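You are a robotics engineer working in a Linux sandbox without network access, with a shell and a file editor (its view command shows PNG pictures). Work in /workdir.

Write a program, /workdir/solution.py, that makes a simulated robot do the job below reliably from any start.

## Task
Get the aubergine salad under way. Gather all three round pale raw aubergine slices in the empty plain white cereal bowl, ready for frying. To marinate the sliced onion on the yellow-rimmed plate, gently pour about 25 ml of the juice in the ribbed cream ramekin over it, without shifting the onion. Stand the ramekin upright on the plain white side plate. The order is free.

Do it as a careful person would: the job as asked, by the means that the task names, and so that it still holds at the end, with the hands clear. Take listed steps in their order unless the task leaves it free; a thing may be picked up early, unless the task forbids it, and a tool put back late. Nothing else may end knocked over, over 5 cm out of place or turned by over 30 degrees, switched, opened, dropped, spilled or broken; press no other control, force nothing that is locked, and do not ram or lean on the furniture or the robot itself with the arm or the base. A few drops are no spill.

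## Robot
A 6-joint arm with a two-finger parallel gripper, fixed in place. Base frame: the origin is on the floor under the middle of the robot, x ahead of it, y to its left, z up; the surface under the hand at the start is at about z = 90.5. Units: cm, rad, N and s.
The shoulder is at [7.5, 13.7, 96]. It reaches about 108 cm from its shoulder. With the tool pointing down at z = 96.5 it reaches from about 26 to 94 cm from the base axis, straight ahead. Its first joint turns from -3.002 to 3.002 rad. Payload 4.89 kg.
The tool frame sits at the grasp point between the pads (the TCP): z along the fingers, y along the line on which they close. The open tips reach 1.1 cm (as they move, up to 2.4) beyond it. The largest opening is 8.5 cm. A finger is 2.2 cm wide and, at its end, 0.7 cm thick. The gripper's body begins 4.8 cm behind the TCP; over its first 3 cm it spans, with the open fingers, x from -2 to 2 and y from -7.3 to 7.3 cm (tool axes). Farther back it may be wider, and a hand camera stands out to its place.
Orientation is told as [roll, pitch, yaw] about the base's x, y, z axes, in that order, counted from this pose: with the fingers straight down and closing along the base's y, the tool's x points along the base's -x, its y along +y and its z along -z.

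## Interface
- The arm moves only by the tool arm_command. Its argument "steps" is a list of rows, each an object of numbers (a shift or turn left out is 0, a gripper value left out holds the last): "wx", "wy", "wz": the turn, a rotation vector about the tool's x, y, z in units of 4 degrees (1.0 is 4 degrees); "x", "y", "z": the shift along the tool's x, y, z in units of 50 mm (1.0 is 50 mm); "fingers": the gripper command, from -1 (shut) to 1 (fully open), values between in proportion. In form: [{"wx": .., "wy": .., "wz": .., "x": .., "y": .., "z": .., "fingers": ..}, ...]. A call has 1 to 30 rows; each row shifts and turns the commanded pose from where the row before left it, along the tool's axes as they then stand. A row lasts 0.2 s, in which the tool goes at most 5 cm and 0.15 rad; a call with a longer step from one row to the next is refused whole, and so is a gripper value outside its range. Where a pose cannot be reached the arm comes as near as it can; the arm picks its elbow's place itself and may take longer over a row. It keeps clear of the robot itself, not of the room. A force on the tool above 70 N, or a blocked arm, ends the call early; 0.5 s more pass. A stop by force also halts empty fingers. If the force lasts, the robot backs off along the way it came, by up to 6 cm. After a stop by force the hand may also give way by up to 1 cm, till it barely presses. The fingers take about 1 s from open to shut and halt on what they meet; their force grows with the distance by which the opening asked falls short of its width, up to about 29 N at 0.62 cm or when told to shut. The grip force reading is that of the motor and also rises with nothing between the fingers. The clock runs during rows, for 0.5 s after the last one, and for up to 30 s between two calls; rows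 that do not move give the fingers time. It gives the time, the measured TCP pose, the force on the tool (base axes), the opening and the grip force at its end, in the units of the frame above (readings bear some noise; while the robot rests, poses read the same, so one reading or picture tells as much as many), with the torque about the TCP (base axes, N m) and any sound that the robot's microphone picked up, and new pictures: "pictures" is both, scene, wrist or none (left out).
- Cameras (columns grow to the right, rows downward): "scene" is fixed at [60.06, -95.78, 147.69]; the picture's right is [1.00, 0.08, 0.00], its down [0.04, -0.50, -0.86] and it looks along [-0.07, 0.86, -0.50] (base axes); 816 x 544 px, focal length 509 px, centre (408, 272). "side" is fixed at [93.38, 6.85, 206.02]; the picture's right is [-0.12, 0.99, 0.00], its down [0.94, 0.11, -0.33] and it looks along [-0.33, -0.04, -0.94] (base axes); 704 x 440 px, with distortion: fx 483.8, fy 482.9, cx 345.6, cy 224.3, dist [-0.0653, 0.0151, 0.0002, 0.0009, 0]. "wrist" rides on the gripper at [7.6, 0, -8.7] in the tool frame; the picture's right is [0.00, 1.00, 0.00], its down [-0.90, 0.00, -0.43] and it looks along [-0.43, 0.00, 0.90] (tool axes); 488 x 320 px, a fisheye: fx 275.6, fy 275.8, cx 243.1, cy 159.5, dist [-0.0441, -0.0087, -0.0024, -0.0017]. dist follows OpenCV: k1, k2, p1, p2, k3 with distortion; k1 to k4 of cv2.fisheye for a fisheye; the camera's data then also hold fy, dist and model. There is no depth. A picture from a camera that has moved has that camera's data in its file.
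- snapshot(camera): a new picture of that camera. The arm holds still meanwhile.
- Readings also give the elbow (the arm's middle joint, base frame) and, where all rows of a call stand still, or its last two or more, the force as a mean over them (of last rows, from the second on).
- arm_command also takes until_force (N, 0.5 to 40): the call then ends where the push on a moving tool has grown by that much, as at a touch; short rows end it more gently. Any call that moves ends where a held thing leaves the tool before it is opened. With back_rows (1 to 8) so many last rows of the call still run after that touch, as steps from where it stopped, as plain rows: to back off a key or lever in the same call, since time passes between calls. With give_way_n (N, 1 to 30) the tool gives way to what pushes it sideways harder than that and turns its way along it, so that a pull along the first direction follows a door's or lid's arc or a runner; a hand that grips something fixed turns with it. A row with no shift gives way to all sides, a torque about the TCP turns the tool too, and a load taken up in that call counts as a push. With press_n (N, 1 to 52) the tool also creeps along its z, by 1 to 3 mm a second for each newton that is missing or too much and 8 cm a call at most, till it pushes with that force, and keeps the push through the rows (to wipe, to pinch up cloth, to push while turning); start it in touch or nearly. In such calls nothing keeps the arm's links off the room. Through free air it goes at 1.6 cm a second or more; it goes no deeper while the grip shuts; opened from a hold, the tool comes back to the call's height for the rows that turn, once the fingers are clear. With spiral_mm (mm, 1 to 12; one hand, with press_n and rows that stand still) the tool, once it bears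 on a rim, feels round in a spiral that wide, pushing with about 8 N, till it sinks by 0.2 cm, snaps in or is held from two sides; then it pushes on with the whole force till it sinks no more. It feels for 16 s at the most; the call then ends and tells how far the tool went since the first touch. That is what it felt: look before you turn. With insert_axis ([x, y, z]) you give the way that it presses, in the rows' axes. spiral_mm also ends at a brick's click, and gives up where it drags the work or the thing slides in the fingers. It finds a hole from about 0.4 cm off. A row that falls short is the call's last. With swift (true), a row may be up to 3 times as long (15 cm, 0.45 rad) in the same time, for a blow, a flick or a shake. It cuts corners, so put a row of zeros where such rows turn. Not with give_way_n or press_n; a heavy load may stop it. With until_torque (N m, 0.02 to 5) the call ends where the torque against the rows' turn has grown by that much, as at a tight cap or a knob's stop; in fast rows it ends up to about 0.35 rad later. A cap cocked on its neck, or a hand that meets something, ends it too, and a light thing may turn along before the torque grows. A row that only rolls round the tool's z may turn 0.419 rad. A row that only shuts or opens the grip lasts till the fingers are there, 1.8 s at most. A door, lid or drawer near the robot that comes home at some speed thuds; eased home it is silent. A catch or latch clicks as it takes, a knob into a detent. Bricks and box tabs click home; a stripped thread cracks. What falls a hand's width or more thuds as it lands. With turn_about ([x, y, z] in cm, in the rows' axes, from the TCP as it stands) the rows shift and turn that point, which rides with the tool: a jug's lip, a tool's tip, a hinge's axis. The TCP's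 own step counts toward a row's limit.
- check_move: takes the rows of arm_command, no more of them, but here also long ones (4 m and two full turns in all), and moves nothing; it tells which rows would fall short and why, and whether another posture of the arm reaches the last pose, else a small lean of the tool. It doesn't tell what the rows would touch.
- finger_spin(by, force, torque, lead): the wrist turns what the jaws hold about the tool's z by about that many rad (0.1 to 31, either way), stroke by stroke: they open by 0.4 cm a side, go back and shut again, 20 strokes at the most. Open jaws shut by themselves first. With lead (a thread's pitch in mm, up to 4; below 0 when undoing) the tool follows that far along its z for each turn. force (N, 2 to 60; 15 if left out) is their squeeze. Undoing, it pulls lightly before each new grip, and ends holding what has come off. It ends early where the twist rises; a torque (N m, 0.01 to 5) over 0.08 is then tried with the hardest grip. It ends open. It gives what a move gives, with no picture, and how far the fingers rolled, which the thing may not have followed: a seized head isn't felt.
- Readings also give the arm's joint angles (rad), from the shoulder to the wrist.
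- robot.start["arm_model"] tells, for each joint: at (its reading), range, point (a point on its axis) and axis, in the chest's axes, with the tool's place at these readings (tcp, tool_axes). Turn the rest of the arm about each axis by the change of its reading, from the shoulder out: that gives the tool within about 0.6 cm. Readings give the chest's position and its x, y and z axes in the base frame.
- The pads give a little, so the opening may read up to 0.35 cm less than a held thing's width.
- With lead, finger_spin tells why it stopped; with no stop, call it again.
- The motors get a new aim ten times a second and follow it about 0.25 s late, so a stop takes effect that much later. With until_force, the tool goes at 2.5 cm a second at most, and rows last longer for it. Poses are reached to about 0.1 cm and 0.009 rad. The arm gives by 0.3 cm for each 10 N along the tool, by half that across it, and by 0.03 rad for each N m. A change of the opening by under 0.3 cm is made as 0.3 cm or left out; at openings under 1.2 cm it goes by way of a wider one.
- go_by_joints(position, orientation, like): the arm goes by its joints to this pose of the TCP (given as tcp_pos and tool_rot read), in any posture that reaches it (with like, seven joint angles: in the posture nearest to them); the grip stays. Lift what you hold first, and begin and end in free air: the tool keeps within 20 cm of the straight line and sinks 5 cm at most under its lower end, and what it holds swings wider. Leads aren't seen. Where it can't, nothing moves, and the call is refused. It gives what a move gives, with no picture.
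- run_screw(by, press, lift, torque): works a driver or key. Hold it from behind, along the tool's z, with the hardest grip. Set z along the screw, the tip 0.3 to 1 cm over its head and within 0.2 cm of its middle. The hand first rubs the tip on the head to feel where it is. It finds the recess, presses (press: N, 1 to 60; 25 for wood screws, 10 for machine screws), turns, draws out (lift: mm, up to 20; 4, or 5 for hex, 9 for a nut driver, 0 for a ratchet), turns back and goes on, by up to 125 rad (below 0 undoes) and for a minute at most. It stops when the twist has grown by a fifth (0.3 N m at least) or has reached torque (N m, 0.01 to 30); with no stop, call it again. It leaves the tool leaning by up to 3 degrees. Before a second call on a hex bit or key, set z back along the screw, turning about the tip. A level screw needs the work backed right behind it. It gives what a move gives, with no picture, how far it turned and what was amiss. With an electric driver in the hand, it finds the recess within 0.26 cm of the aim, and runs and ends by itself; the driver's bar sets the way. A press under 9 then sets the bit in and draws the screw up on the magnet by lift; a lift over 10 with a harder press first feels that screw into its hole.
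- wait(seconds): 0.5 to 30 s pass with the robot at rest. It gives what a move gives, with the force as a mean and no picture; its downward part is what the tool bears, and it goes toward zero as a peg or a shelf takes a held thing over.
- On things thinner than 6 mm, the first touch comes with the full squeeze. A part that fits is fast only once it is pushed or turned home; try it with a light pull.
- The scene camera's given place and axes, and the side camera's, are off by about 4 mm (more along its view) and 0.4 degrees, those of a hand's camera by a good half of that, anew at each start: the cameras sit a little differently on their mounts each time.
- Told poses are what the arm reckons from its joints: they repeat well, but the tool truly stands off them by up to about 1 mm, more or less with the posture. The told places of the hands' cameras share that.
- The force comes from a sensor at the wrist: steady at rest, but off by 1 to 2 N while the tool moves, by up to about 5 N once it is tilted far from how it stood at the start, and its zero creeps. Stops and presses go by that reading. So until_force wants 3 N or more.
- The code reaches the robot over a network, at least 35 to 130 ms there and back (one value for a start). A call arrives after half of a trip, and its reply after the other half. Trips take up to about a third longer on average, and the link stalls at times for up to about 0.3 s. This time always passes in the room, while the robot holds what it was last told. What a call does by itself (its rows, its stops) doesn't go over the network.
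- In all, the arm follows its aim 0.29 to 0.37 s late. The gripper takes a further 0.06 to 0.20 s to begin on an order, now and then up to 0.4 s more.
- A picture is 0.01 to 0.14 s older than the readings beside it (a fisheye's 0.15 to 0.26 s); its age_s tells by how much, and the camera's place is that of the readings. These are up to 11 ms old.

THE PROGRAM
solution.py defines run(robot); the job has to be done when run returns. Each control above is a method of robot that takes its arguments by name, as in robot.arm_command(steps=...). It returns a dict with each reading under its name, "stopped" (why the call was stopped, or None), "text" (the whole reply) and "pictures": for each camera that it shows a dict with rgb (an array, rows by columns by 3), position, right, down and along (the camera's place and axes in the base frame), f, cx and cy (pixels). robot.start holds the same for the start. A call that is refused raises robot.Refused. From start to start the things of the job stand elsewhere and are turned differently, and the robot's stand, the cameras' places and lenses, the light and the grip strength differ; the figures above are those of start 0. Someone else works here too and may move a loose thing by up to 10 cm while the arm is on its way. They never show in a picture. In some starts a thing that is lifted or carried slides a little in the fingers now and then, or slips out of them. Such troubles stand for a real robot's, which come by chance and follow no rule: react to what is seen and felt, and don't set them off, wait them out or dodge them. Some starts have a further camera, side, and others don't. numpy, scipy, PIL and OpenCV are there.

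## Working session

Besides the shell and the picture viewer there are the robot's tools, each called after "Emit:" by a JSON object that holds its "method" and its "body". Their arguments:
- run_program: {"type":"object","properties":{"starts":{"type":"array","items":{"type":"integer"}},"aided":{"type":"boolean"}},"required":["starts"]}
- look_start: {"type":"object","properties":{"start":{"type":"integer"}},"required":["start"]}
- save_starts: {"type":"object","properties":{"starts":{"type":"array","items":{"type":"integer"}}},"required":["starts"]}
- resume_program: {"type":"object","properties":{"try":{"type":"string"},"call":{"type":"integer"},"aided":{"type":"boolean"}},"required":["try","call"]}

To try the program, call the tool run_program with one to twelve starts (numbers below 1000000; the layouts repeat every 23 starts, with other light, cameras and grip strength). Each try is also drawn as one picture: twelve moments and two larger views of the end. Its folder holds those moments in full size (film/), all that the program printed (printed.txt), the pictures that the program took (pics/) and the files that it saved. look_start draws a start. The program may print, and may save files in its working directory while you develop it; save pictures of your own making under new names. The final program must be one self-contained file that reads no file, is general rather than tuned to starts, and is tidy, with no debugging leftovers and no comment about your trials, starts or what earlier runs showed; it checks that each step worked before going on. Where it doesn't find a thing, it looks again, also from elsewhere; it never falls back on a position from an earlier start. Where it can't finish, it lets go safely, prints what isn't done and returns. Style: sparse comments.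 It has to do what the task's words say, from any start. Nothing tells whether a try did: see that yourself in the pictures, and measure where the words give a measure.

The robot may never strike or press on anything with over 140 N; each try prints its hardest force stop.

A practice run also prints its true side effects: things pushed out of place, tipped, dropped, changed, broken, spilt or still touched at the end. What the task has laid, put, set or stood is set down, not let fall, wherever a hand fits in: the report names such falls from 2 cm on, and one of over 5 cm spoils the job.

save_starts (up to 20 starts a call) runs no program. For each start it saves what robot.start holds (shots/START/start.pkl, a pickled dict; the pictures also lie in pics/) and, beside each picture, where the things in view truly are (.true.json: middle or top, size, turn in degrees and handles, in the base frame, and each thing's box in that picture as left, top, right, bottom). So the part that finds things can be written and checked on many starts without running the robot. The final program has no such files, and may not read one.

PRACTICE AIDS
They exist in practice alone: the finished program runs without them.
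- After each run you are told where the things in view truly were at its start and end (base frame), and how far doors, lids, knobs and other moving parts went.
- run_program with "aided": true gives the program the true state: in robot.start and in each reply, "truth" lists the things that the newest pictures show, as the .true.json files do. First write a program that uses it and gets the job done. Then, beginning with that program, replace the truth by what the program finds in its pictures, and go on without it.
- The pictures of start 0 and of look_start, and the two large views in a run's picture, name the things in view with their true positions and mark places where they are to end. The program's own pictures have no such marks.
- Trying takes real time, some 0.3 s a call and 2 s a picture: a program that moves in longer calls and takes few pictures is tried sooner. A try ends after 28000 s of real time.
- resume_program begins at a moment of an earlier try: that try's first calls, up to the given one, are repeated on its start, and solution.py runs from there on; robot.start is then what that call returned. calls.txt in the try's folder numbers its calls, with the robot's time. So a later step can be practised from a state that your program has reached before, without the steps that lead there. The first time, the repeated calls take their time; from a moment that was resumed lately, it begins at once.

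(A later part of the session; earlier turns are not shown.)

```bash
cd /workdir; cat src/a_head.py src/e_arm.py
```

```text
"""Aubergine slices into the bowl, 25 ml of juice over the onion, the ramekin onto the side plate."""
import copy
from collections import namedtuple

import cv2
import numpy as np
from scipy.ndimage import gaussian_filter1d, map_coordinates, maximum_filter
from scipy.optimize import brentq, least_squares
from scipy.spatial.transform import Rotation

DOWN = np.diag([-1.0, 1.0, -1.0])
UP = np.array([0.0, 0.0, 1.0])
COUNTER = 90.5
AREA = ((25.0, 105.0), (-70.0, 80.0))
OPEN = 8.5
PORTION = 25.0

Dish = namedtuple('Dish', 'radius height')
DISHES = {
    'ramekin': Dish(4.47, 4.6),
    'bowl': Dish(7.45, 6.8),
    'side plate': Dish(9.95, 2.0),
    'onion plate': Dish(11.6, 2.6),
    'other dish': Dish(8.1, 4.6),
}
SLICE_COUNT = 3
SLICE_AXES = np.array([5.15, 4.13])
SLICE_THICKNESS = 0.6
Slice = namedtuple('Slice', 'xy yaw axes')


class Unfinished(Exception):
    """A step cannot be done."""


class Retry(Exception):
    """A grasp missed or the held thing is gone; the step starts over."""


def turn(axis, angle):
    return Rotation.from_rotvec(np.asarray(axis, float) * angle).as_matrix()


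def unit(v):
    return v / (np.linalg.norm(v, axis=-1, keepdims=True) + 1e-12)


def at(xy, z):
    return np.array([xy[0], xy[1], z], float)


def gap(a, b):
    return float(np.hypot(a[0] - b[0], a[1] - b[1]))


def spokes(count):
    angle = np.arange(count) * 2 * np.pi / count
    return np.stack([np.cos(angle), np.sin(angle), np.zeros(count)], -1)


def tip_reach(opening):
    """How far the finger tips stand beyond the TCP; they swing on 5.75 cm links."""
    return np.sqrt(5.75 ** 2 - (3.7 - (OPEN - opening) / 2) ** 2) - 3.3




# ---------------------------------------------------------------- moving

class Arm:
    def __init__(self, robot):
        self.robot = robot
        self.least_opening = None
        self.eye_error = 0.0
        self.note(robot.start)

    def note(self, reply):
        """Keeps the readings; while something is held, fingers that close in mean that it is gone."""
        self.tcp = np.array(reply['tcp_pos'], float)
        self.rot = Rotation.from_euler('xyz', reply['tool_rot']).as_matrix() @ DOWN
        self.opening, self.squeeze = reply['gripper_width'], reply['finger_force']
        if self.least_opening is not None and (self.opening < self.least_opening or self.squeeze < 0.8):
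            self.least_opening = None
            raise Retry('it slipped out of the fingers')
        return reply.get('stopped')

    def rows(self, poses):
        tcp, rot, rows = self.tcp, self.rot, []
        for next_tcp, next_rot in poses:
            shift = rot.T @ (next_tcp - tcp) / 5
            twist = Rotation.from_matrix(rot.T @ next_rot).as_rotvec() / np.radians(4)
            rows.append(dict(zip(('x', 'y', 'z', 'wx', 'wy', 'wz'), map(float, [*shift, *twist]))))
            tcp, rot = next_tcp, next_rot
        return rows

    def follow(self, poses, opening=None, **options):
        for first in range(0, len(poses), 30):
            rows = self.rows(poses[first:first + 30])
            if opening is not None:
                rows[0]['fingers'] = 2 * opening / OPEN - 1
            stopped = self.note(self.robot.arm_command(steps=rows, **options))
            if stopped:
                return stopped
        return None

    def line(self, tcp, rot, step, eased):
        twist = Rotation.from_matrix(self.rot.T @ rot).as_rotvec()
        length = max(np.linalg.norm(tcp - self.tcp) / step, np.linalg.norm(twist) / min(0.14, 0.05 * step), 1)
        share = np.linspace(0, 1, int(np.ceil(length * (1.5 if eased else 1))) + 1)[1:]
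        if eased:
            share = share ** 2 * (3 - 2 * share)
        return [(self.tcp + s * (tcp - self.tcp), self.rot @ turn(twist, s)) for s in share]

    def move(self, tcp, rot=None, step=4.8, opening=None):
        """A smooth straight move through free air, at most step cm a row."""
        rot = self.rot if rot is None else rot
        for _ in range(2):
            stopped = self.follow(self.line(tcp, rot, step, True), opening)
            if np.linalg.norm(self.tcp - tcp) < 1.0:
                return
        raise Unfinished(stopped or f'{np.round(tcp)} is out of reach')

    def lower(self, tcp, rot=None, step=0.5, force=5):
        """Goes slowly towards tcp and tells whether it met something."""
        poses = self.line(tcp, self.rot if rot is None else rot, step, False)
        return bool(self.follow(poses, until_force=force))

    def grip(self, opening):
        self.least_opening = None
        self.note(self.robot.arm_command(steps=[{'fingers': 2 * opening / OPEN - 1}, {'x': 0.0}, {'x': 0.0}]))

    def wait(self, seconds):
        self.note(self.robot.wait(seconds=seconds))

    def look(self):
        self.wait(0.5)
        picture = self.robot.snapshot(camera='wrist')['pictures']['wrist']
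        return View(picture, self.tcp, self.rot, self.opening, self.eye_error)


def hand_points(tcp, rot, opening):
    y, tip = opening / 2, tip_reach(opening)
    tiers = ((1.1, y + 0.75, tip), (1.1, y + 1.4, tip - 2.4), (2.0, y + 3.2, tip - 4.3), (2.0, 7.3, -4.8))
    return tcp + np.array([(x, share * span, z) for half, span, z in tiers for x in (-half, 0, half)
                           for share in np.linspace(-1, 1, 9)]) @ rot.T


def room(points, things):
    """The least gap between the points and things that are given as (middle, radius, height)."""
    return min((np.maximum(np.linalg.norm(points[:, :2] - xy, axis=1) - radius, points[:, 2] - COUNTER - height).min()
                for xy, radius, height in things), default=np.inf)
```

```bash
cd /workdir; cat src/f_job.py
```

```text
# ---------------------------------------------------------------- the job

LOOKOUTS = [(54, -25, 127), (54, 8, 127), (54, 40, 127)]
MORE_LOOKOUTS = [(45, 52, 118), (42, 22, 116), (42, -5, 116), (45, -40, 118), (68, -18, 118), (72, 6, 118),
                 (66, 32, 118)]
OVER_DISHES = COUNTER + DISHES['bowl'].height + 1.3
CUP_HEIGHT = DISHES['ramekin'].height
PLATE_FLOOR, BOWL_FLOOR = COUNTER + 0.5, COUNTER + 0.7
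PINCH_OPENING = 2.4


class Cook:
    def __init__(self, robot):
        self.arm = Arm(robot)
        self.dishes, self.slices, self.misses = {}, [], []
        self.held = self.home = None
        self.gathered = self.lost_over_bowl = 0
        self.cup = self.first_hold = None
        self.poured_ml = self.tilt_error = 0.0
        self.ml_before_pour = None

    # ------------------------------------------------------------ getting about

    def look(self):
        """A view without the held thing in it."""
        view = self.arm.look()
        if self.held == 'ramekin':
            self.follow_slide(view)
            return view.without(self.held_cup().hull())
        if self.held == 'slice':
            return view.without(view.tcp + view.rot[:, 2] * (tip_reach(self.arm.opening) - 0.5) + 2.8 * spokes(16))
        return view

    def travel(self, tcp, rot, opening=None):
        """Up, across above the tallest dish, and down."""
        arm = self.arm
        hang, step = {None: (4.0, 4.8), 'slice': (2.4, 3.0), 'ramekin': (5.3, 2.4)}[self.held]
        if gap(tcp, arm.tcp) > 2.5:
            height = OVER_DISHES + hang
            if arm.tcp[2] < height - 0.5:
                arm.move(at(arm.tcp, height), step=step / 2)
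            if tcp[2] < height - 0.5:
                arm.move(at(tcp, height), rot, step, opening)
        arm.move(tcp, rot, step / 2 if gap(tcp, arm.tcp) < 2.5 else step, opening)

    def survey(self, enough, near=None, at_least=1):
        """Looks over the counter, first round about near, until enough() holds."""
        spots = LOOKOUTS[::-1 if self.arm.tcp[1] > LOOKOUTS[1][1] else 1] + MORE_LOOKOUTS
        if near is not None:
            spots.insert(0, at(unit(near) * np.clip(np.hypot(*near) - 3, 40, 78), 115))
        quality, sightings = {}, []
        for count, spot in enumerate(spots, 1):
            if self.held == 'ramekin':
                self.travel(np.array(spot, float), self.cup_pose(UP, 0.0)[1])
            else:
                self.travel(np.array(spot, float), turn([0, 1, 0], 0.15) @ DOWN, None if self.held else OPEN)
            view = self.look()
            for kind in DISHES:
                found = find_dish(view, kind)
                if found and found[1] > quality.get(kind, 0):
                    self.dishes[kind], quality[kind] = found
            sightings += [(gap(seen.xy, view.eye), seen) for seen in find_slices(view)]
            self.slices = []
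            for _, seen in sorted(sightings, key=lambda sighting: sighting[0]):
                in_dish = any(gap(seen.xy, xy) < DISHES[kind].radius - 1 for kind, xy in self.dishes.items())
                if not in_dish and all(gap(seen.xy, other.xy) > 3.5 for other in self.slices):
                    self.slices.append(seen)
            print('  survey', self.dishes, [s.xy for s in self.slices])  # DEV
            if count >= at_least and enough():
                return True
        return False

    def spot(self, view, kind):
        """Takes that dish's place from a close view; tells how far it is from where it was believed to be."""
        before = self.dishes[kind]
        if kind == 'ramekin':
            cup = find_cup(view, before)
            found = cup and [cup.top[:2]]
        else:
            found = find_dish(view, kind, before)
        print('  spot', kind, before, found)  # DEV
        if not found:
            return np.inf
        self.dishes[kind] = found[0]
        return gap(found[0], before)

    def place_of(self, kind, lost=False):
        near = self.dishes.pop(kind) if lost else None
        if kind not in self.dishes and not self.survey(lambda: kind in self.dishes, near):
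            raise Unfinished(f'the {kind} is nowhere to be seen')
        return self.dishes[kind]

    def hover(self, kind, pose, opening=None):
        """Goes to pose(middle of that dish) and follows the dish until a look from there agrees."""
        off = 0.0
        for _ in range(6):
            self.travel(*pose(self.place_of(kind, lost=off == np.inf)), opening)
            view = self.look()
            off = self.spot(view, kind)
            if off < 1.2:
                return view
        raise Unfinished(f'the {kind} cannot be made out from close by')

    def roomy_yaw(self, place, opening, liked, aim):
        """The turn of the hand, near the liked one, that leaves the fingers room beside the things round aim."""
        things = [(xy, *DISHES[kind]) for kind, xy in self.dishes.items()]
        things += [(other.xy, SLICE_AXES[0] / 2, SLICE_THICKNESS) for other in self.slices]
        things = [thing for thing in things if gap(thing[0], aim) > 3]
        yaws = np.r_[np.clip(np.arctan(np.tan(liked)), -1.55, 1.55), np.linspace(-1.55, 1.55, 37)]
        gaps = np.array([room(hand_points(place(yaw), turn(UP, yaw) @ DOWN, opening), things) for yaw in yaws])
        best = np.argmax(np.minimum(gaps, 1.4) - 0.6 * abs(np.sin(yaws - liked)) - 0.01 * abs(yaws))
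        if gaps[best] < 0.2:
            raise Retry('there is no room for the fingers')
        return yaws[best]

    def back_off(self):
        """Rises with empty fingers, opened no wider than is needed to leave what lies between them."""
        arm = self.arm
        self.held = self.cup = arm.least_opening = None
        if arm.tcp[2] < OVER_DISHES + 3:
            arm.grip(np.clip(arm.opening + 0.5, PINCH_OPENING, OPEN))
            arm.move(at(arm.tcp, OVER_DISHES + 5), step=2.0)

    # ------------------------------------------------------------ slices

    def misses_at(self, seen):
        return sum(gap(seen.xy, xy) < 2 for xy in self.misses)

    def all_slices_known(self):
        return self.gathered + sum(self.misses_at(seen) < 2 for seen in self.slices) >= SLICE_COUNT

    def slice_grip(self, target):
        """Across the slice's narrow side if there is room, and turned another way after a miss."""
        liked = target.yaw + (0.0, 0.0, 0.4, -0.4, 1.57)[self.misses_at(target) % 5]
        yaw = self.roomy_yaw(lambda _: at(target.xy, COUNTER + 2.2), 6.0, liked, target.xy)
        width = np.hypot(*(SLICE_AXES * [np.sin(yaw - target.yaw), np.cos(yaw - target.yaw)]))
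        return turn(UP, yaw) @ DOWN, width

    def refind(self, view, target, reach):
        found = find_slices(view, around(target.xy, reach), in_sight=0.6)
        if not found:
            raise Retry('it is not where it was')
        return min(found, key=lambda seen: gap(seen.xy, target.xy))

    def take_slice(self, target):
        arm = self.arm
        for _ in range(4):
            rot, width = self.slice_grip(target)
            self.travel(at(target.xy, OVER_DISHES + 5), rot, width + 1.5)
            view, before = self.look(), target
            target = self.refind(view, target, 12)
            if gap(target.xy, before.xy) < 1.5:
                break
        self.slices = [other for other in self.slices if gap(other.xy, target.xy) > 3]
        for kind in [kind for kind, xy in self.dishes.items() if gap(xy, target.xy) < DISHES[kind].radius + 12]:
            self.spot(view, kind)
        rot, width = self.slice_grip(target)
        arm.move(at(target.xy, OVER_DISHES + 2.5), rot, 3.0, width + 1.5)
        if arm.lower(at(target.xy, COUNTER + tip_reach(width + 1.5) + 1.4), rot):
            raise Retry('something is in the way of the fingers')
        target = self.refind(self.look(), target, 3)
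        if gap(target.xy, arm.tcp) > 1.0:
            raise Retry('it is not between the fingers')
        arm.move(at(target.xy, arm.tcp[2]), rot, 0.5)
        if arm.lower(at(target.xy, COUNTER + tip_reach(width) + 0.1), rot, 0.15, 4):
            raise Retry('the fingers met something')
        for asked in (width - 0.4, width - 0.7):
            arm.grip(asked)
            if arm.squeeze > 1.8:
                break
        else:
            raise Retry('the fingers closed on nothing')
        self.held, self.home, arm.least_opening = 'slice', arm.tcp, asked - 0.2
        arm.move(arm.tcp + 2 * UP, step=0.6)

    def lay_slice(self):
        arm = self.arm
        rot, lowest = arm.rot, BOWL_FLOOR + tip_reach(arm.opening)
        for _ in range(4):
            self.hover('bowl', lambda xy: (at(xy, OVER_DISHES + 2.6), rot))
            middle = self.dishes['bowl']
            arm.move(at(middle, arm.tcp[2]), rot, 1.0)
            if not arm.lower(at(middle, lowest + SLICE_THICKNESS * self.gathered + 0.9), rot, force=4):
                arm.lower(at(middle, lowest - 0.3), rot, 0.08, 3)
            if arm.tcp[2] < lowest + 3:
                break
            arm.move(at(arm.tcp, OVER_DISHES + 2.6), step=1.0)
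        else:
            raise Unfinished('the way into the bowl is blocked')
        arm.move(arm.tcp + 0.15 * UP)
        arm.grip(arm.opening + 0.9)
        self.held, laid = None, arm.tcp - tip_reach(arm.opening) * UP
        arm.move(at(laid, OVER_DISHES + 5), step=2.0)
        view = self.look()
        bowl = self.place_of('bowl', lost=self.spot(view, 'bowl') == np.inf)
        flesh = yellowness(ring_colours(view, laid, laid[2] + 0.4, [0.4, 0.8, 1.2]))
        china = yellowness(ring_colours(view, laid, COUNTER + 4.5, [5.0, 5.5]))
        print('  laid', laid, bowl, flesh, china)  # DEV
        if gap(laid, bowl) > 4 or flesh < china + 0.03:
            self.lost_over_bowl += 1
            raise Retry('it does not show in the bowl')

    def gather_slices(self):
        for _ in range(5 * SLICE_COUNT):
            if self.gathered >= SLICE_COUNT:
                return
            if not self.slices:
                self.survey(self.all_slices_known)
            if not self.slices:
                break
            order = [(self.misses_at(seen), gap(seen.xy, self.arm.tcp)) for seen in self.slices]
            target = self.slices.pop(order.index(min(order)))
            try:
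                self.take_slice(target)
                self.lay_slice()
                self.gathered += 1
            except Retry as why:
                print(f'A slice: {why}; looking again.')
                self.misses.append(target.xy)
                if self.held and 'bowl' in self.dishes and gap(self.arm.tcp, self.dishes['bowl']) < 12:
                    self.lost_over_bowl += 1
                self.back_off()
                self.survey(self.all_slices_known, self.arm.tcp[:2])
        if self.slices or self.gathered + self.lost_over_bowl < SLICE_COUNT:
            raise Unfinished(f'only {self.gathered} of them were laid in')
        print('A slice was lost over the bowl, and none is left on the counter.')

    # ------------------------------------------------------------ ramekin

    def held_cup(self):
        return self.cup.moved(self.arm.rot, self.arm.tcp)

    def keep_in_hand(self, cup):
        self.cup = cup.moved(self.arm.rot.T, -self.arm.rot.T @ self.arm.tcp)

    def hold(self):
        """How much of the ramekin's wall is between the fingers."""
        return tip_reach(self.arm.opening) - self.cup.top[2] - Cup.WALL * self.cup.axis[1]

    def follow_slide(self, view):
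        slide = slide_of(view, self.held_cup())
        print('  slide', round(slide, 2), 'hold', round(self.hold(), 2))  # DEV
        if slide > 0.33:
            self.cup.top[2] += slide

    def cup_pose(self, top, tilt):
        """The tool's pose that has the held ramekin's mouth at top and tips it away from the fingers."""
        axis = DOWN @ self.cup.axis
        rot = turn([1, 0, 0], tilt) @ turn(unit(np.cross(axis, UP)), np.arccos(np.clip(axis[2], -1, 1))) @ DOWN
        return top - rot @ self.cup.top, rot

    def take_ramekin(self):
        """Pinches the ramekin's wall, with the finger tips above the juice."""
        arm = self.arm

        def over_wall(xy, z):
            def place(yaw, height=COUNTER + CUP_HEIGHT):
                return at(xy, height) + turn(UP, yaw)[:, 1] * Cup.WALL

            yaw = self.roomy_yaw(place, PINCH_OPENING, 0.0, xy)
            return place(yaw, z), turn(UP, yaw) @ DOWN

        self.hover('ramekin', lambda xy: over_wall(xy, OVER_DISHES + 4), PINCH_OPENING)
        xy = self.dishes['ramekin']
        on_plate = gap(xy, self.dishes.get('side plate', (0, 0))) < 6
        rim = (PLATE_FLOOR if on_plate else COUNTER) + CUP_HEIGHT
        above, rot = over_wall(xy, rim + tip_reach(PINCH_OPENING) + 0.8)
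        arm.move(at(above, OVER_DISHES + 2.5), rot, 2.0)
        if arm.lower(above, rot):
            raise Retry('something is in the way of the fingers')
        cup = find_cup(self.look(), xy)
        if cup is None:
            raise Retry('it is not where it was')
        print('  standing', cup.top, np.degrees(cup.axis)[:2], round(cup.depth, 3))  # DEV
        self.dishes['ramekin'] = cup.top[:2]
        wall = cup.top + rot[:, 1] * Cup.WALL
        if gap(wall, arm.tcp) > 1.2:
            raise Retry('it is not under the fingers')
        # The rim's known height tells how far the camera is off along the fingers.
        arm.eye_error = np.clip(arm.eye_error + cup.top[2] - rim, -0.9, 0.9)
        arm.move(at(wall, arm.tcp[2]), rot, 0.5)
        if arm.lower(at(wall, rim - np.clip(cup.depth - 0.35, 1.3, 2.5) + tip_reach(0.6)), rot, 0.3, 4):
            raise Retry('the fingers met something')
        arm.grip(0.0)
        if not 0.25 < arm.opening < 1.0:
            raise Retry('the fingers did not close on the wall')
        self.keep_in_hand(Cup(at(cup.top, rim), UP, cup.depth))
        self.cup.top[1] = -Cup.WALL
        self.held, self.home, arm.least_opening = 'ramekin', self.held_cup().top, 0.2
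        self.first_hold = self.hold()
        del self.dishes['ramekin']
        arm.move(arm.tcp + 1.8 * UP, step=0.4)

    def set_down(self, floor):
        """Lowers the ramekin, level, till it stands on a floor at that height, and lets go; False if blocked."""
        arm = self.arm
        top = at(self.held_cup().top, floor + CUP_HEIGHT)
        if self.held_cup().top[2] > top[2] + 1.4:
            arm.lower(*self.cup_pose(top + 1.2 * UP, 0.0), 0.3, 4)
        for _ in range(3):
            if not arm.lower(*self.cup_pose(top - 1.0 * UP, 0.0), 0.09, 3.5):
                raise Unfinished('nothing bears the ramekin there')
            self.look()
            print('  touch', self.held_cup().top[2] - top[2])  # DEV
            if self.held_cup().top[2] < top[2] + 0.45:
                break
        else:
            arm.move(arm.tcp + 2 * UP, step=0.5)
            return False
        self.dishes['ramekin'] = self.held_cup().top[:2]
        arm.grip(PINCH_OPENING)
        self.held = self.cup = None
        arm.move(at(arm.tcp, OVER_DISHES + 4), step=1.0)
        return True

    def with_ramekin(self, step):
        for _ in range(8):
            try:
                if self.held != 'ramekin':
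                    self.take_ramekin()
                return step()
            except Retry as why:
                print(f'The ramekin: {why}; looking again.')
                if self.held == 'ramekin':
                    self.dishes['ramekin'] = self.held_cup().top[:2]
                self.back_off()
        raise Unfinished('the ramekin cannot be kept hold of')

    def measure_juice(self):
        """The juice in the held ramekin, read against the dark counter where it was picked up."""
        for height in (1.8, 3.0, 5.0):
            self.travel(*self.cup_pose(self.home + height * UP, 0.0))
            self.arm.wait(0.8)
            view = self.arm.look()
            self.follow_slide(view)
            known = self.held_cup()
            fits = [fit_cup(view, Cup(known.top, known.axis, known.depth + more), 0.5, 0.1) for more in (0.0, 0.5)]
            cup, hits = max(fits, key=lambda fit: fit[1].sum())
            print('  measure', view.rot.T @ (cup.top - view.tcp), np.degrees(view.rot.T @ cup.axis)[:2], round(cup.depth, 3), hits, juice_ml(cup.depth, cup.lean()))  # DEV
            if hits.min() > 0.5:
                self.keep_in_hand(cup)
                return juice_ml(cup.depth, cup.lean())
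        raise Unfinished("the juice's level cannot be read")

    def pour_pose(self, plate, tilt):
        """The lip stays over the onion and comes down as far as the ramekin's foot allows."""
        lip = at(plate, COUNTER + 4.4 + CUP_HEIGHT * np.cos(tilt)) + [-1.0, 0.5, 0.0]
        return self.cup_pose(lip + Cup.RIM * turn([1, 0, 0], tilt)[:, 1], tilt)

    def tip(self, plate, tilt, degrees_a_row):
        now = self.held_cup().tilt()
        rows = 1 + int(abs(np.degrees(tilt - now)) / degrees_a_row)
        stopped = self.arm.follow([self.pour_pose(plate, t) for t in np.linspace(now, tilt, rows + 1)[1:]])
        if stopped:
            raise Unfinished(stopped)

    def pour(self, left_ml, amount):
        """Tips briskly to short of where the juice runs, then slowly on; gives the tilt, or None if it broke off."""
        begin, end = (brim_tilt(ml) + self.tilt_error for ml in (left_ml, left_ml - amount))
        self.hover('onion plate', lambda xy: self.pour_pose(xy, 0.0))
        plate, reached = self.dishes['onion plate'], None
        for tilt, pace in ((begin - 0.06, 2.0), ((begin + end) / 2 - 0.01, 0.4), (end, 0.4)):
            if self.hold() < 1.05 or gap(self.dishes['onion plate'], plate) > 2:
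                break
            self.ml_before_pour = left_ml
            self.tip(plate, tilt, pace)
            self.spot(self.look(), 'onion plate')
        else:
            self.arm.wait(6.0)
            reached = self.held_cup().tilt()
        self.tip(plate, 0.0, 2.0)
        return reached

    def pour_portion(self):
        """Pours a little short, reads the level, and tops up with the tilt corrected by what came out."""
        tilt = None
        for _ in range(10):
            left = self.measure_juice()
            if self.ml_before_pour is not None:
                self.poured_ml += self.ml_before_pour - left
                self.ml_before_pour = None
            if tilt is not None:
                self.tilt_error += np.clip(tilt - brim_tilt(left) - self.tilt_error, -0.08, 0.08)
                print('  poured', self.poured_ml, 'tilt', np.degrees(tilt), 'error', np.degrees(self.tilt_error))  # DEV
                tilt = None
            if self.hold() < self.first_hold - 0.45 and self.set_down(COUNTER):
                print('The ramekin slid in the fingers; taking it anew.')
                self.take_ramekin()
            elif self.poured_ml < PORTION - 2.5:
                tilt = self.pour(left, PORTION - self.poured_ml - (1.5 if self.poured_ml < 10 else 0.5))
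            else:
                break
        if abs(self.poured_ml - PORTION) > 0.25 * PORTION:
            raise Unfinished(f'{self.poured_ml:.0f} ml were poured')

    def stand_on_plate(self):
        for _ in range(4):
            self.hover('side plate', lambda xy: self.cup_pose(at(xy, COUNTER + CUP_HEIGHT + 4.0), 0.0))
            plate = self.dishes['side plate']
            self.arm.lower(*self.cup_pose(at(plate, PLATE_FLOOR + CUP_HEIGHT + 1.3), 0.0), 0.3, 4)
            if self.spot(self.look(), 'side plate') < 1.5 and self.set_down(PLATE_FLOOR):
                break
        else:
            raise Unfinished('the way down to the plate is blocked')
        view = self.look()
        cup = find_cup(view, self.dishes['ramekin'])
        if cup is None:
            raise Unfinished('it is not seen to stand upright there')
        self.spot(view.without(cup.hull()), 'side plate')
        print('  placed', cup.top, np.degrees(cup.lean()), self.dishes['side plate'])  # DEV
        if gap(cup.top, self.dishes['side plate']) > 3:
            raise Retry('it is off the middle of the plate')

    def let_go(self):
        """Puts back whatever is held and rises."""
        arm = self.arm
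        try:
            if self.held == 'ramekin':
                top = self.held_cup().top
                arm.move(*self.cup_pose(at(top, max(top[2], OVER_DISHES + CUP_HEIGHT)), 0.0), 1.0)
                self.travel(*self.cup_pose(self.home + 2 * UP, 0.0))
                if not self.set_down(self.home[2] - CUP_HEIGHT):
                    arm.lower(arm.tcp - 4 * UP, step=0.1, force=3.5)
            elif self.held == 'slice':
                self.travel(self.home + 2 * UP, arm.rot)
                arm.lower(self.home, step=0.2)
        except (Retry, Unfinished, arm.robot.Refused) as why:
            print(f'Putting it back failed: {why}.')
        self.back_off()


def run(robot):
    cook = Cook(robot)
    needed = {'ramekin', 'bowl', 'side plate', 'onion plate'}
    steps = [
        ('the counter is not looked over',
         lambda: cook.survey(lambda: needed <= set(cook.dishes) and cook.all_slices_known(), at_least=len(LOOKOUTS))),
        ('the slices are not all in the bowl', cook.gather_slices),
        ('the onion has not had its juice', lambda: cook.with_ramekin(cook.pour_portion)),
        ('the ramekin is not on the side plate', lambda: cook.with_ramekin(cook.stand_on_plate)),
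        ('the hand is not drawn back', lambda: cook.travel(np.array(LOOKOUTS[0], float), DOWN, OPEN)),
    ]
    for lack, step in steps:
        try:
            step()
        except (Unfinished, robot.Refused) as why:
            print(f'Not done: {lack} ({why}).')
            cook.let_go()
    print(f'{cook.gathered} slices laid in the bowl, {cook.poured_ml:.1f} ml of juice poured.')
```

```bash
cd /workdir; cat src/b_view.py src/c_find.py src/d_cup.py; cat dev/hook.py dev/onion.py dev/pick.py
```

```text
# ---------------------------------------------------------------- pictures

class View:
    """A wrist picture with its fisheye geometry and the part that the gripper leaves free."""

    def __init__(self, picture, tcp, rot, opening, eye_error=0.0):
        self.picture, self.tcp, self.rot = picture, tcp, rot
        self.eye = np.asarray(picture['position'], float) + eye_error * rot[:, 2]
        self.axes = np.array([picture['right'], picture['down'], picture['along']], float)
        self.rgb = cv2.GaussianBlur(np.asarray(picture['rgb'], np.float32), (0, 0), 0.7)
        self.grey = self.rgb @ np.float32([0.5, 0.4, 0.1])
        self.log_grey = 70 * np.log(self.grey + 20)
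        self.free = self._free_pixels(opening)

    def project(self, points):
        pic = self.picture
        x, y, z = np.moveaxis((np.asarray(points, float) - self.eye) @ self.axes.T, -1, 0)
        r = np.hypot(x, y) + 1e-9
        angle = np.minimum(np.arctan2(r, z), 1.3)
        scale = angle * np.polyval([*pic['dist'][::-1], 1.0], angle ** 2) / r
        return np.stack([pic['f'] * x * scale + pic['cx'], pic['fy'] * y * scale + pic['cy']], -1)

    def _free_pixels(self, opening):
        y, tip = opening / 2, tip_reach(opening)
        parts = [(1.1, [(y, tip), (y + 0.75, tip), (y + 0.75, tip - 3.8), (y, tip - 3.8)]),
                 (0.7, [(y + 0.7, tip - 0.3), (y + 1.4, tip - 2.4), (y + 1.4, tip - 4.4), (y, tip - 4.4)]),
                 (1.9, [(y + 0.1, tip - 4.3), (y + 1.3, tip - 4.3), (2.2, -7.8), (0, -7.8)]),
                 (1.1, [(y + 1, tip - 4.7), (y + 3.1, tip - 4.8), (7, -7.5), (3, -7.5)]),
                 (3.0, [(0, -6.2), (4, -6.2), (4, -8), (0, -8)])]
        hand = np.zeros(self.grey.shape, np.uint8)
        for half, outline in parts:
            for side in (-1, 1):
                corners = np.array([(x, side * a, b) for x in (-half, half) for a, b in outline])
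                pixels = self.project(self.tcp + corners @ self.rot.T)
                cv2.fillConvexPoly(hand, cv2.convexHull(np.int32(np.round(pixels))), 1)
        rows, cols = hand.shape
        v, u = np.indices(hand.shape)
        free = (np.hypot(u - cols / 2, v - rows / 2) < 0.54 * cols) & (u > 1) & (v > 1)
        return np.uint8(free & (u < cols - 2) & (v < rows - 2) & (cv2.dilate(hand, np.ones((11, 11))) == 0))

    def without(self, points):
        """The same view with a held thing, given by points of its hull, blanked out."""
        other = copy.copy(self)
        other.free = self.free.copy()
        hull = cv2.convexHull(np.int32(np.round(self.project(points))))
        cv2.fillConvexPoly(other.free, hull, 0)
        cv2.polylines(other.free, [hull], True, 0, 9)
        return other

    def sees(self, pixels):
        return map_coordinates(self.free, [pixels[..., 1], pixels[..., 0]], order=0) > 0

    def colours(self, points):
        """The colours at those of the points that are in sight."""
        pixels = self.project(np.reshape(points, (-1, 3)))
        pixels = np.int32(np.round(pixels[self.sees(pixels)]))
        return self.rgb[pixels[:, 1], pixels[:, 0]]

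    def edges(self, image, points, outward, reach):
        """Near each point, the best step from bright to dark along outward: pixel, normal, height."""
        pixels = self.project(points)
        along = self.project(points + 0.02 * outward[0]) - pixels
        normal = unit(along[:, ::-1] * [1, -1])
        normal *= np.sign(np.sum(normal * (self.project(points + 0.02 * outward[1]) - pixels), 1))[:, None]
        steps = np.arange(-reach - 2, reach + 2.1, 0.5)
        line = pixels[:, None] + steps[:, None] * normal[:, None]
        profile = map_coordinates(image, [line[..., 1], line[..., 0]], order=1, mode='nearest')
        fall = -gaussian_filter1d(profile, 1.5, axis=1, order=1, mode='nearest') * 2 * self.sees(line)
        best = 3 + np.argmax((fall * (1 - 0.4 * (steps / steps[-1]) ** 2))[:, 3:-3], 1)
        a, b, c = (fall[np.arange(len(best)), best + k] for k in (-1, 0, 1))
        shift = np.clip(0.5 * (a - c) / np.minimum(a - 2 * b + c, -1e-6), -1, 1)
        found = pixels + (steps[best] + 0.5 * shift)[:, None] * normal
        return found, normal, np.where(self.sees(pixels) & (np.minimum(a, c) > 0), b, 0.0)


def ring_peaks(view, z, radius, area, count, sign=1):
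    """Middles of bright discs (dark ones with sign -1) in the plane at height z, the best first."""
    cell, width = 0.25, 0.33
    xs, ys = (np.arange(low - radius, high + radius, cell) for low, high in area)
    x, y = np.meshgrid(xs, ys, indexing='ij')
    pixels = np.float32(view.project(np.stack([x, y, np.full_like(x, z)], -1)))
    seen = np.float32(view.sees(pixels))
    plan = cv2.GaussianBlur(cv2.remap(view.log_grey, pixels, None, cv2.INTER_LINEAR), (0, 0), 1.0)
    gx, gy = np.gradient(plan)
    weight = sign * seen / (np.hypot(gx, gy) + 4.0)
    k = np.arange(-int((radius + 1) / cell), int((radius + 1) / cell) + 1) * cell
    kx, ky = np.meshgrid(k, k, indexing='ij')
    r = np.hypot(kx, ky) + 1e-6
    ring = np.exp(-0.5 * ((r - radius) / width) ** 2)
    ring /= ring.sum()

    def spread(image, kernel):
        return cv2.filter2D(np.float32(image), -1, np.float32(kernel), borderType=cv2.BORDER_CONSTANT)

    score = -spread(gx * weight, ring * kx / r) - spread(gy * weight, ring * ky / r)
    score /= np.maximum(spread(seen, ring), 0.6)
    i, j = np.nonzero((score == maximum_filter(score, int(2.5 / cell))) & (score > 0.2))
    order = np.argsort(-score[i, j])[:count]
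    return [np.array([xs[i[n]], ys[j[n]]]) for n in order]


def fit_outline(view, shape, guess, slack, reaches):
    """Fits a level closed curve to edges; gives its values, the share in sight and the share on an edge."""
    values = np.array(guess, float)
    for reach in reaches:
        points = shape(values)
        tangent = unit(np.roll(points, -1, 0) - np.roll(points, 1, 0))
        image = view.grey if reach == reaches[-1] else view.log_grey
        found, normal, height = view.edges(image, points, (tangent, np.cross(tangent, UP)), reach)
        good = height > 4
        if good.sum() < 12:
            return values, 0.0, 0.0

        def misfit(v):
            return np.sum((view.project(shape(v)) - found) * normal, 1)

        values = least_squares(lambda v: np.r_[misfit(v)[good], (v - guess) / slack], values,
                               loss='cauchy', f_scale=max(0.7, reach / 4), max_nfev=20).x
    seen = view.sees(view.project(shape(values)))
    return values, seen.mean(), np.sum(seen & good & (abs(misfit(values)) < 1.3)) / max(seen.sum(), 1)


def around(xy, reach):
    return (xy[0] - reach, xy[0] + reach), (xy[1] - reach, xy[1] + reach)


def ring_colours(view, xy, z, radii):
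    return view.colours(at(xy, z) + np.multiply.outer(radii, spokes(48)))


def yellowness(colours):
    red, green, blue = np.median(colours, 0)
    return (red + green - 2 * blue) / 2 / max((red + green + blue) / 3, 1.0)


def looks_like(view, kind, xy):
    """Tells the dishes apart by the brightness, evenness and colour of their middle, flank and brim."""
    radius, height = DISHES[kind]
    middle, flank, brim, rim = (ring_colours(view, xy, COUNTER + height, np.linspace(a, b, 5) * radius)
                                for a, b in ((0, 0.45), (0.5, 0.7), (0.78, 0.88), (0.92, 0.96)))
    if min(len(flank), len(brim), len(rim)) < 20:
        return False
    white = max(np.percentile(part.mean(1), 85) for part in (flank, brim, rim))

    def light(part):
        return np.median(part.mean(1)) / white

    def even(part):
        low, high = np.percentile(part.mean(1), [15, 85])
        return low / max(high, 1.0)

    yellow_brim = yellowness(brim) - yellowness(flank) > 0.07
    plain = light(flank) + even(flank) - abs(yellowness(flank))
    if kind == 'ramekin':
        if len(middle) < 20:
            return False
        red, green, _ = np.median(middle, 0)
        return light(middle) < 0.68 and even(middle) > 0.5 and red < 1.17 * green
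    if kind == 'bowl':
        return plain > 1.0 and light(brim) > 0.55 and abs(yellowness(flank)) < 0.3
    if kind == 'side plate':
        return light(flank) > 0.72 and even(flank) > 0.6 and not yellow_brim and abs(yellowness(flank)) < 0.3
    if kind == 'onion plate':
        return light(brim) > 0.65 and yellow_brim
    return plain < 0.9


def find_dish(view, kind, near=None):
    """The middle of that dish's rim and how well it shows, or None; near is where it was seen last."""
    radius, height = DISHES[kind]
    area, in_sight = (AREA, 0.7) if near is None else (around(near, 12), 0.2)
    z = COUNTER + height - 0.1
    best = None
    for xy in ring_peaks(view, z, radius, area, 4):
        distance = np.linalg.norm(at(xy, z) - view.eye)
        rim = (radius + 0.002 * distance) * spokes(90)
        values, seen, sharp = fit_outline(view, lambda v: v + rim, at(xy, z), np.array([3, 3, 0.02 * distance]),
                                          (np.clip(round(300 / distance), 6, 18), 5, 3))
        misfit = abs(values[2] - z) / (0.8 + 0.035 * (view.eye[2] - z))
        if seen < in_sight or sharp < (0.65 if kind == 'ramekin' else 0.8) or misfit > 1:
            continue
        quality = seen * sharp * (1 - 0.3 * misfit) * ((view.eye[2] - z) / distance) ** 2
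        if looks_like(view, kind, values) and (best is None or quality > best[1]):
            best = values[:2], quality
    return best


def oval(values, z, count=48):
    angle = np.arange(count) * 2 * np.pi / count
    radius = values[2] + values[3] * np.cos(2 * angle) + values[4] * np.sin(2 * angle)
    return at(values, z) + radius[:, None] * spokes(count)


def find_slices(view, area=AREA, in_sight=0.8):
    """Pale, sharply edged ovals of a slice's size on the dark counter."""
    radius, z = SLICE_AXES.sum() / 4, COUNTER + SLICE_THICKNESS
    found = []
    for xy in ring_peaks(view, z, radius, area, 14):
        inside = ring_colours(view, xy, z, np.linspace(0.2, 1.4, 4))
        outside = ring_colours(view, xy, z, [3.2, 3.5])
        if len(inside) < 60 or len(outside) < 25:
            continue
        low, usual, high = np.percentile(inside.mean(1), [10, 40, 90])
        ground = np.median(outside.mean(1))
        if low < 0.55 * high or ground > 0.58 * usual or not -0.08 < yellowness(inside) < 0.5:
            continue
        distance = np.linalg.norm(at(xy, z) - view.eye)
        values, seen, sharp = fit_outline(view, lambda v: oval(v, z), [*xy, radius, 0, 0],
                                          np.array([2, 2, 0.5, 0.5, 0.5]), (max(4, round(190 / distance)), 3))
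        stretch = np.hypot(values[3], values[4])
        sized = abs(values[2] / radius - 1) < 0.08 + 0.7 / (view.eye[2] - z)
        if seen < in_sight or sharp < 0.8 or not sized or not 0.1 < stretch < 0.4:
            continue
        blur = 0.012 * distance
        inner, outer = (view.colours(oval(values + [0, 0, step, 0, 0], z)).mean(1) for step in (-blur, blur))
        if min(len(inner), len(outer)) < 12 or np.median(inner) - np.median(outer) < 0.6 * (low - ground):
            continue
        if all(gap(values, other.xy) > 2 for other in found):
            found.append(Slice(values[:2], np.arctan2(values[4], values[3]) / 2,
                               2 * (values[2] + np.array([stretch, -stretch]))))
    return found


# ---------------------------------------------------------------- the ramekin and its juice

class Cup:
    """The ramekin as a body of revolution: top is the middle of its mouth, axis points up out of it.

    depth is how far below the mouth the juice's level plane crosses the axis.
    """
    RIM, BEAD = 4.31, 0.22
    FOOT, FOOT_DEPTH, FOOT_ROUND = 4.0, 4.46, 0.3
    BORE, TAPER = 4.09, 0.1
    FLOOR = 3.8
    WALL = 4.15

    def __init__(self, top, axis=UP, depth=2.4):
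        self.top, self.axis, self.depth = np.array(top, float), unit(np.array(axis, float)), depth

    def moved(self, rot, shift):
        return Cup(rot @ self.top + shift, rot @ self.axis, self.depth)

    def lean(self):
        return np.arccos(np.clip(self.axis[2], -1, 1))

    def tilt(self):
        return np.arctan2(-self.axis[1], self.axis[2])

    def radials(self, count):
        first = unit(np.cross([0.0, 1.0, 0.0], self.axis))
        return spokes(count)[:, :2] @ np.array([first, np.cross(self.axis, first)])

    def hull(self):
        out = self.radials(24)
        return np.concatenate([self.top + (self.RIM + self.BEAD) * out,
                               self.top - DISHES['ramekin'].height * self.axis + self.WALL * out])

    def _outline(self, eye, out, radius, depth, rounding, side):
        """Where the line of sight grazes a rounded ring, on its outer (1) or inner (-1) side."""
        core = self.top + radius * out - depth * self.axis
        sight = core - eye
        normal = side * unit(np.sum(sight * out, 1)[:, None] * self.axis - (sight @ self.axis)[:, None] * out)
        return core + rounding * normal, normal

    def curves(self, eye, count=120):
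        """Outer rim, inner rim, foot and shore line: points, tangents, the way to the dark side, visibility."""
        out = self.radials(count)
        level = self.top[2] - self.depth * self.axis[2]
        down = (self.top[2] + self.BORE * out[:, 2] - level) / (self.axis[2] + self.TAPER * out[:, 2])
        shore = self.top + (self.BORE - self.TAPER * down)[:, None] * out - down[:, None] * self.axis
        outer, outer_dark = self._outline(eye, out, self.RIM, self.BEAD, self.BEAD, 1)
        inner, inner_dark = self._outline(eye, out, self.RIM, self.BEAD, self.BEAD, -1)
        foot, foot_dark = self._outline(eye, out, self.FOOT, self.FOOT_DEPTH, self.FOOT_ROUND, 1)
        facing = np.sum(unit(eye - outer) * (out - self.TAPER * self.axis), 1)
        behind = inner + (inner - eye) * ((level - inner[:, 2]) / (inner[:, 2] - eye[2]))[:, None]
        through = shore + (eye - shore) * (down / ((eye - shore) @ self.axis))[:, None]
        return (np.concatenate([outer, inner, foot, shore]), np.tile(np.cross(self.axis, out), (4, 1)),
                np.concatenate([outer_dark, inner_dark, foot_dark, -out]),
                np.array([facing < -0.04,
                          np.linalg.norm(behind - self.top + self.depth * self.axis, axis=1) < 3.6,
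                          facing > 0.12,
                          np.linalg.norm(through - self.top, axis=1) < 3.85]))


def fit_cup(view, guess, shift, lean, reaches=(10, 5, 3), sink=1.0):
    """Fits place, lean and juice level; gives the cup and, for each curve, the share found on an edge."""
    across = guess.radials(4)[:2]
    slack = np.array([shift, shift, shift, lean, lean, sink])

    def cup(v):
        return Cup(guess.top + v[:3], guess.axis + v[3:5] @ across, guess.depth + v[5])

    values = np.zeros(6)
    for reach in reaches:
        points, tangent, dark, visible = cup(values).curves(view.eye)
        found, normal, height = view.edges(view.grey, points, (tangent, dark), reach)
        visible = visible.ravel() & view.sees(view.project(points))
        weight = np.clip((height - 2) / 6, 0, 1) * visible

        def misfit(v):
            return np.sum((view.project(cup(v).curves(view.eye)[0]) - found) * normal, 1)

        values = least_squares(lambda v: np.r_[misfit(v) * weight, v / slack], values, loss='cauchy',
                               f_scale=max(0.5, reach / 5), x_scale=[1, 1, 1, 0.2, 0.2, 1], max_nfev=15).x
    hits = ((abs(misfit(values)) < 1.2) & (weight > 0)).reshape(4, -1).sum(1)
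    return cup(values), hits / np.maximum(visible.reshape(4, -1).sum(1), 8)


def find_cup(view, near):
    """The upright ramekin in a close view, or None; on a white plate it shows by its dark juice."""
    radius, height = DISHES['ramekin']
    rim, area = COUNTER + height + 0.2, around(near, 12)
    for xy in ring_peaks(view, rim, radius, area, 2) + ring_peaks(view, rim - 2, 3.7, area, 2, -1) + [near]:
        cup, (outer, _, _, shore) = fit_cup(view, Cup(at(xy, rim), depth=2.6), 0.7, 0.04, (14, 7, 4, 3))
        if min(outer, shore) > 0.6 and abs(cup.top[2] - rim) < 1.3 and cup.lean() < 0.15 and 0.6 < cup.depth < 3.9:
            return cup
    return None


def slide_of(view, cup):
    """How far the held ramekin has slid along the fingers, going by the edges of its rim and foot."""
    slides = np.arange(-0.4, 2.2, 0.05)
    scores = []
    for slide in slides:
        points, _, dark, visible = cup.moved(np.eye(3), slide * view.rot[:, 2]).curves(view.eye)
        inside, outside = (view.project(points + side * dark).reshape(4, -1, 2)[:3] for side in (-0.09, 0.09))
        bright, dim = (map_coordinates(view.grey, [p[..., 1], p[..., 0]], order=1) + 5 for p in (inside, outside))
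        use = visible[:3] & view.sees(inside) & view.sees(outside)
        contrast = np.clip((bright - dim) / (bright + dim), 0, 0.3) * use
        scores.append(contrast.sum(1) / np.maximum(use.sum(1), 8) @ [0.5, 1.5, 1.0])
    return slides[np.argmax(scores)]


def juice_ml(depth, lean):
    down = (np.arange(200) + 0.5) * Cup.FLOOR / 200
    radius = Cup.BORE - Cup.TAPER * down
    dry = np.clip((depth - down) / max(np.tan(lean), 0.01) / radius, -1, 1)
    return np.mean(radius ** 2 * (np.arccos(dry) - dry * np.sqrt(1 - dry ** 2))) * Cup.FLOOR


def brim_tilt(ml):
    """The tilt at which so much juice just stays in; it stands about half a mm over the lip."""
    return brentq(lambda tilt: juice_ml(Cup.WALL * np.tan(tilt) - 0.05 / np.cos(tilt), tilt) - max(ml, 1.0), 0.0, 1.5)


# ---- development logging
import pickle as _pickle, traceback as _tb, sys as _sys
np.set_printoptions(linewidth=200, precision=2, suppress=True)
_LOG = []
_TRACE = []
_print = print


def print(*a):
    line = ' '.join(str(x) for x in a)
    _TRACE.append(line)
    if not line.startswith(('#', '  ')):
        _print(line)


class _Spy:
    def __init__(s, robot):
        s.r, s.start, s.Refused, s.last, s.n = robot, robot.start, robot.Refused, robot.start, 0

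    def __getattr__(s, name):
        def call(**k):
            r = getattr(s.r, name)(**k)
            s.n += 1
            who = '>'.join(f.name for f in _tb.extract_stack()[:-1] if f.name in vars(Cook) and f.name not in ('with_ramekin', 'gather_slices'))
            if name == 'snapshot':
                _LOG.append(dict(tag=who.replace('>look', '').split('>')[-1], who=who, cam=k['camera'], pic=r['pictures'][k['camera']],
                                 state={a: b for a, b in s.last.items() if a != 'pictures'}, truth=r.get('truth'), call=s.n))
                print(f'#{s.n} pic {len(_LOG) - 1} {who}')
            elif name == 'check_move':
                print(f'#{s.n} check', r)
            else:
                s.last = r
                odd = 'reach' in r['text'] or r['stopped']
                if name != 'wait' or odd:
                    print(f"#{s.n} t{r['time_s']} {who} n{len(k.get('steps', []))} p{r['tcp_pos']} r{r['tool_rot']} F{r['force']} w{r['gripper_width']} g{r['finger_force']}",
                          ('STOP ' + str(r['stopped'])[:150]) if r['stopped'] else '', r['text'][:200] if 'reach' in r['text'] else '')
                if 'sound' in r['text'] or 'heard' in r['text']:
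                    print('   TEXT', r['text'].replace('\n', ' | ')[:600])
            return r
        return call


_run = run


def run(robot):
    try:
        _run(_Spy(robot))
    finally:
        _pickle.dump(_LOG, open('log.pkl', 'wb'))
        open('trace.txt', 'w').write('\n'.join(_TRACE) + '\n')
from data import *
np.set_printoptions(linewidth=200,precision=2,suppress=True)
for pat in sys.argv[1:]:
  for d,L in logs(pat).items():
    print(d)
    tracks=[]
    for i,l in enumerate(L):
        for t in l['truth']:
            if 'onion' in t['name'] or 'chilli' in t['name'] or 'brinjal' in t['name']:
                c=np.array(t['centre']); 
                cand=[k for k in tracks if k[0]['name']==t['name'] and k[0]['size']==t['size'] or (k[0]['name']==t['name'] and np.linalg.norm(np.array(k[-1]['centre'])-c)<0.5)]
                cand=[k for k in cand if k[-1]['i']!=i and np.linalg.norm(np.array(k[-1]['centre'])-c)<2.0]
                t=dict(t,i=i,t=l['state']['time_s'],tag=l['tag'])
                if cand: min(cand,key=lambda k:np.linalg.norm(np.array(k[-1]['centre'])-c)).append(t)
                else: tracks.append([t])
    for k in tracks:
        mv=np.linalg.norm(np.array(k[-1]['centre'])-k[0]['centre']); dt=abs(k[-1].get('tilt',0)-k[0].get('tilt',0))
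        if mv>0.35 or dt>6:
            ch=[k[0]]+[b for a,b in zip(k,k[1:]) if np.linalg.norm(np.array(a['centre'])-b['centre'])>0.15 or abs(a.get('tilt',0)-b.get('tilt',0))>3]
            print('  ',k[0]['name'],' -> '.join(f"[{t['t']:.0f}s {t['tag']} {t['centre']} tilt{t.get('tilt')}]" for t in ch))
    print('  tracks',len(tracks), 'pour at', [l['state']['time_s'] for l in L if l['tag']=='pour'])
import sys,pickle; sys.path.insert(0,'/workdir/dev')
from mont import mont
ims=[];lab=[]
for a in sys.argv[3:]:
    d,idx=a.split(':'); L=pickle.load(open(f'/workdir/runs/{d.replace("_","_start")}/log.pkl','rb'))
    for i in idx.split(','):
        ims.append(L[int(i)]['pic']['rgb'][...,::-1]); lab.append(f'{d} {i} {L[int(i)]["tag"]}')
mont(ims,int(sys.argv[1]),'/workdir/dev/a.png',float(sys.argv[2]),lab)
```

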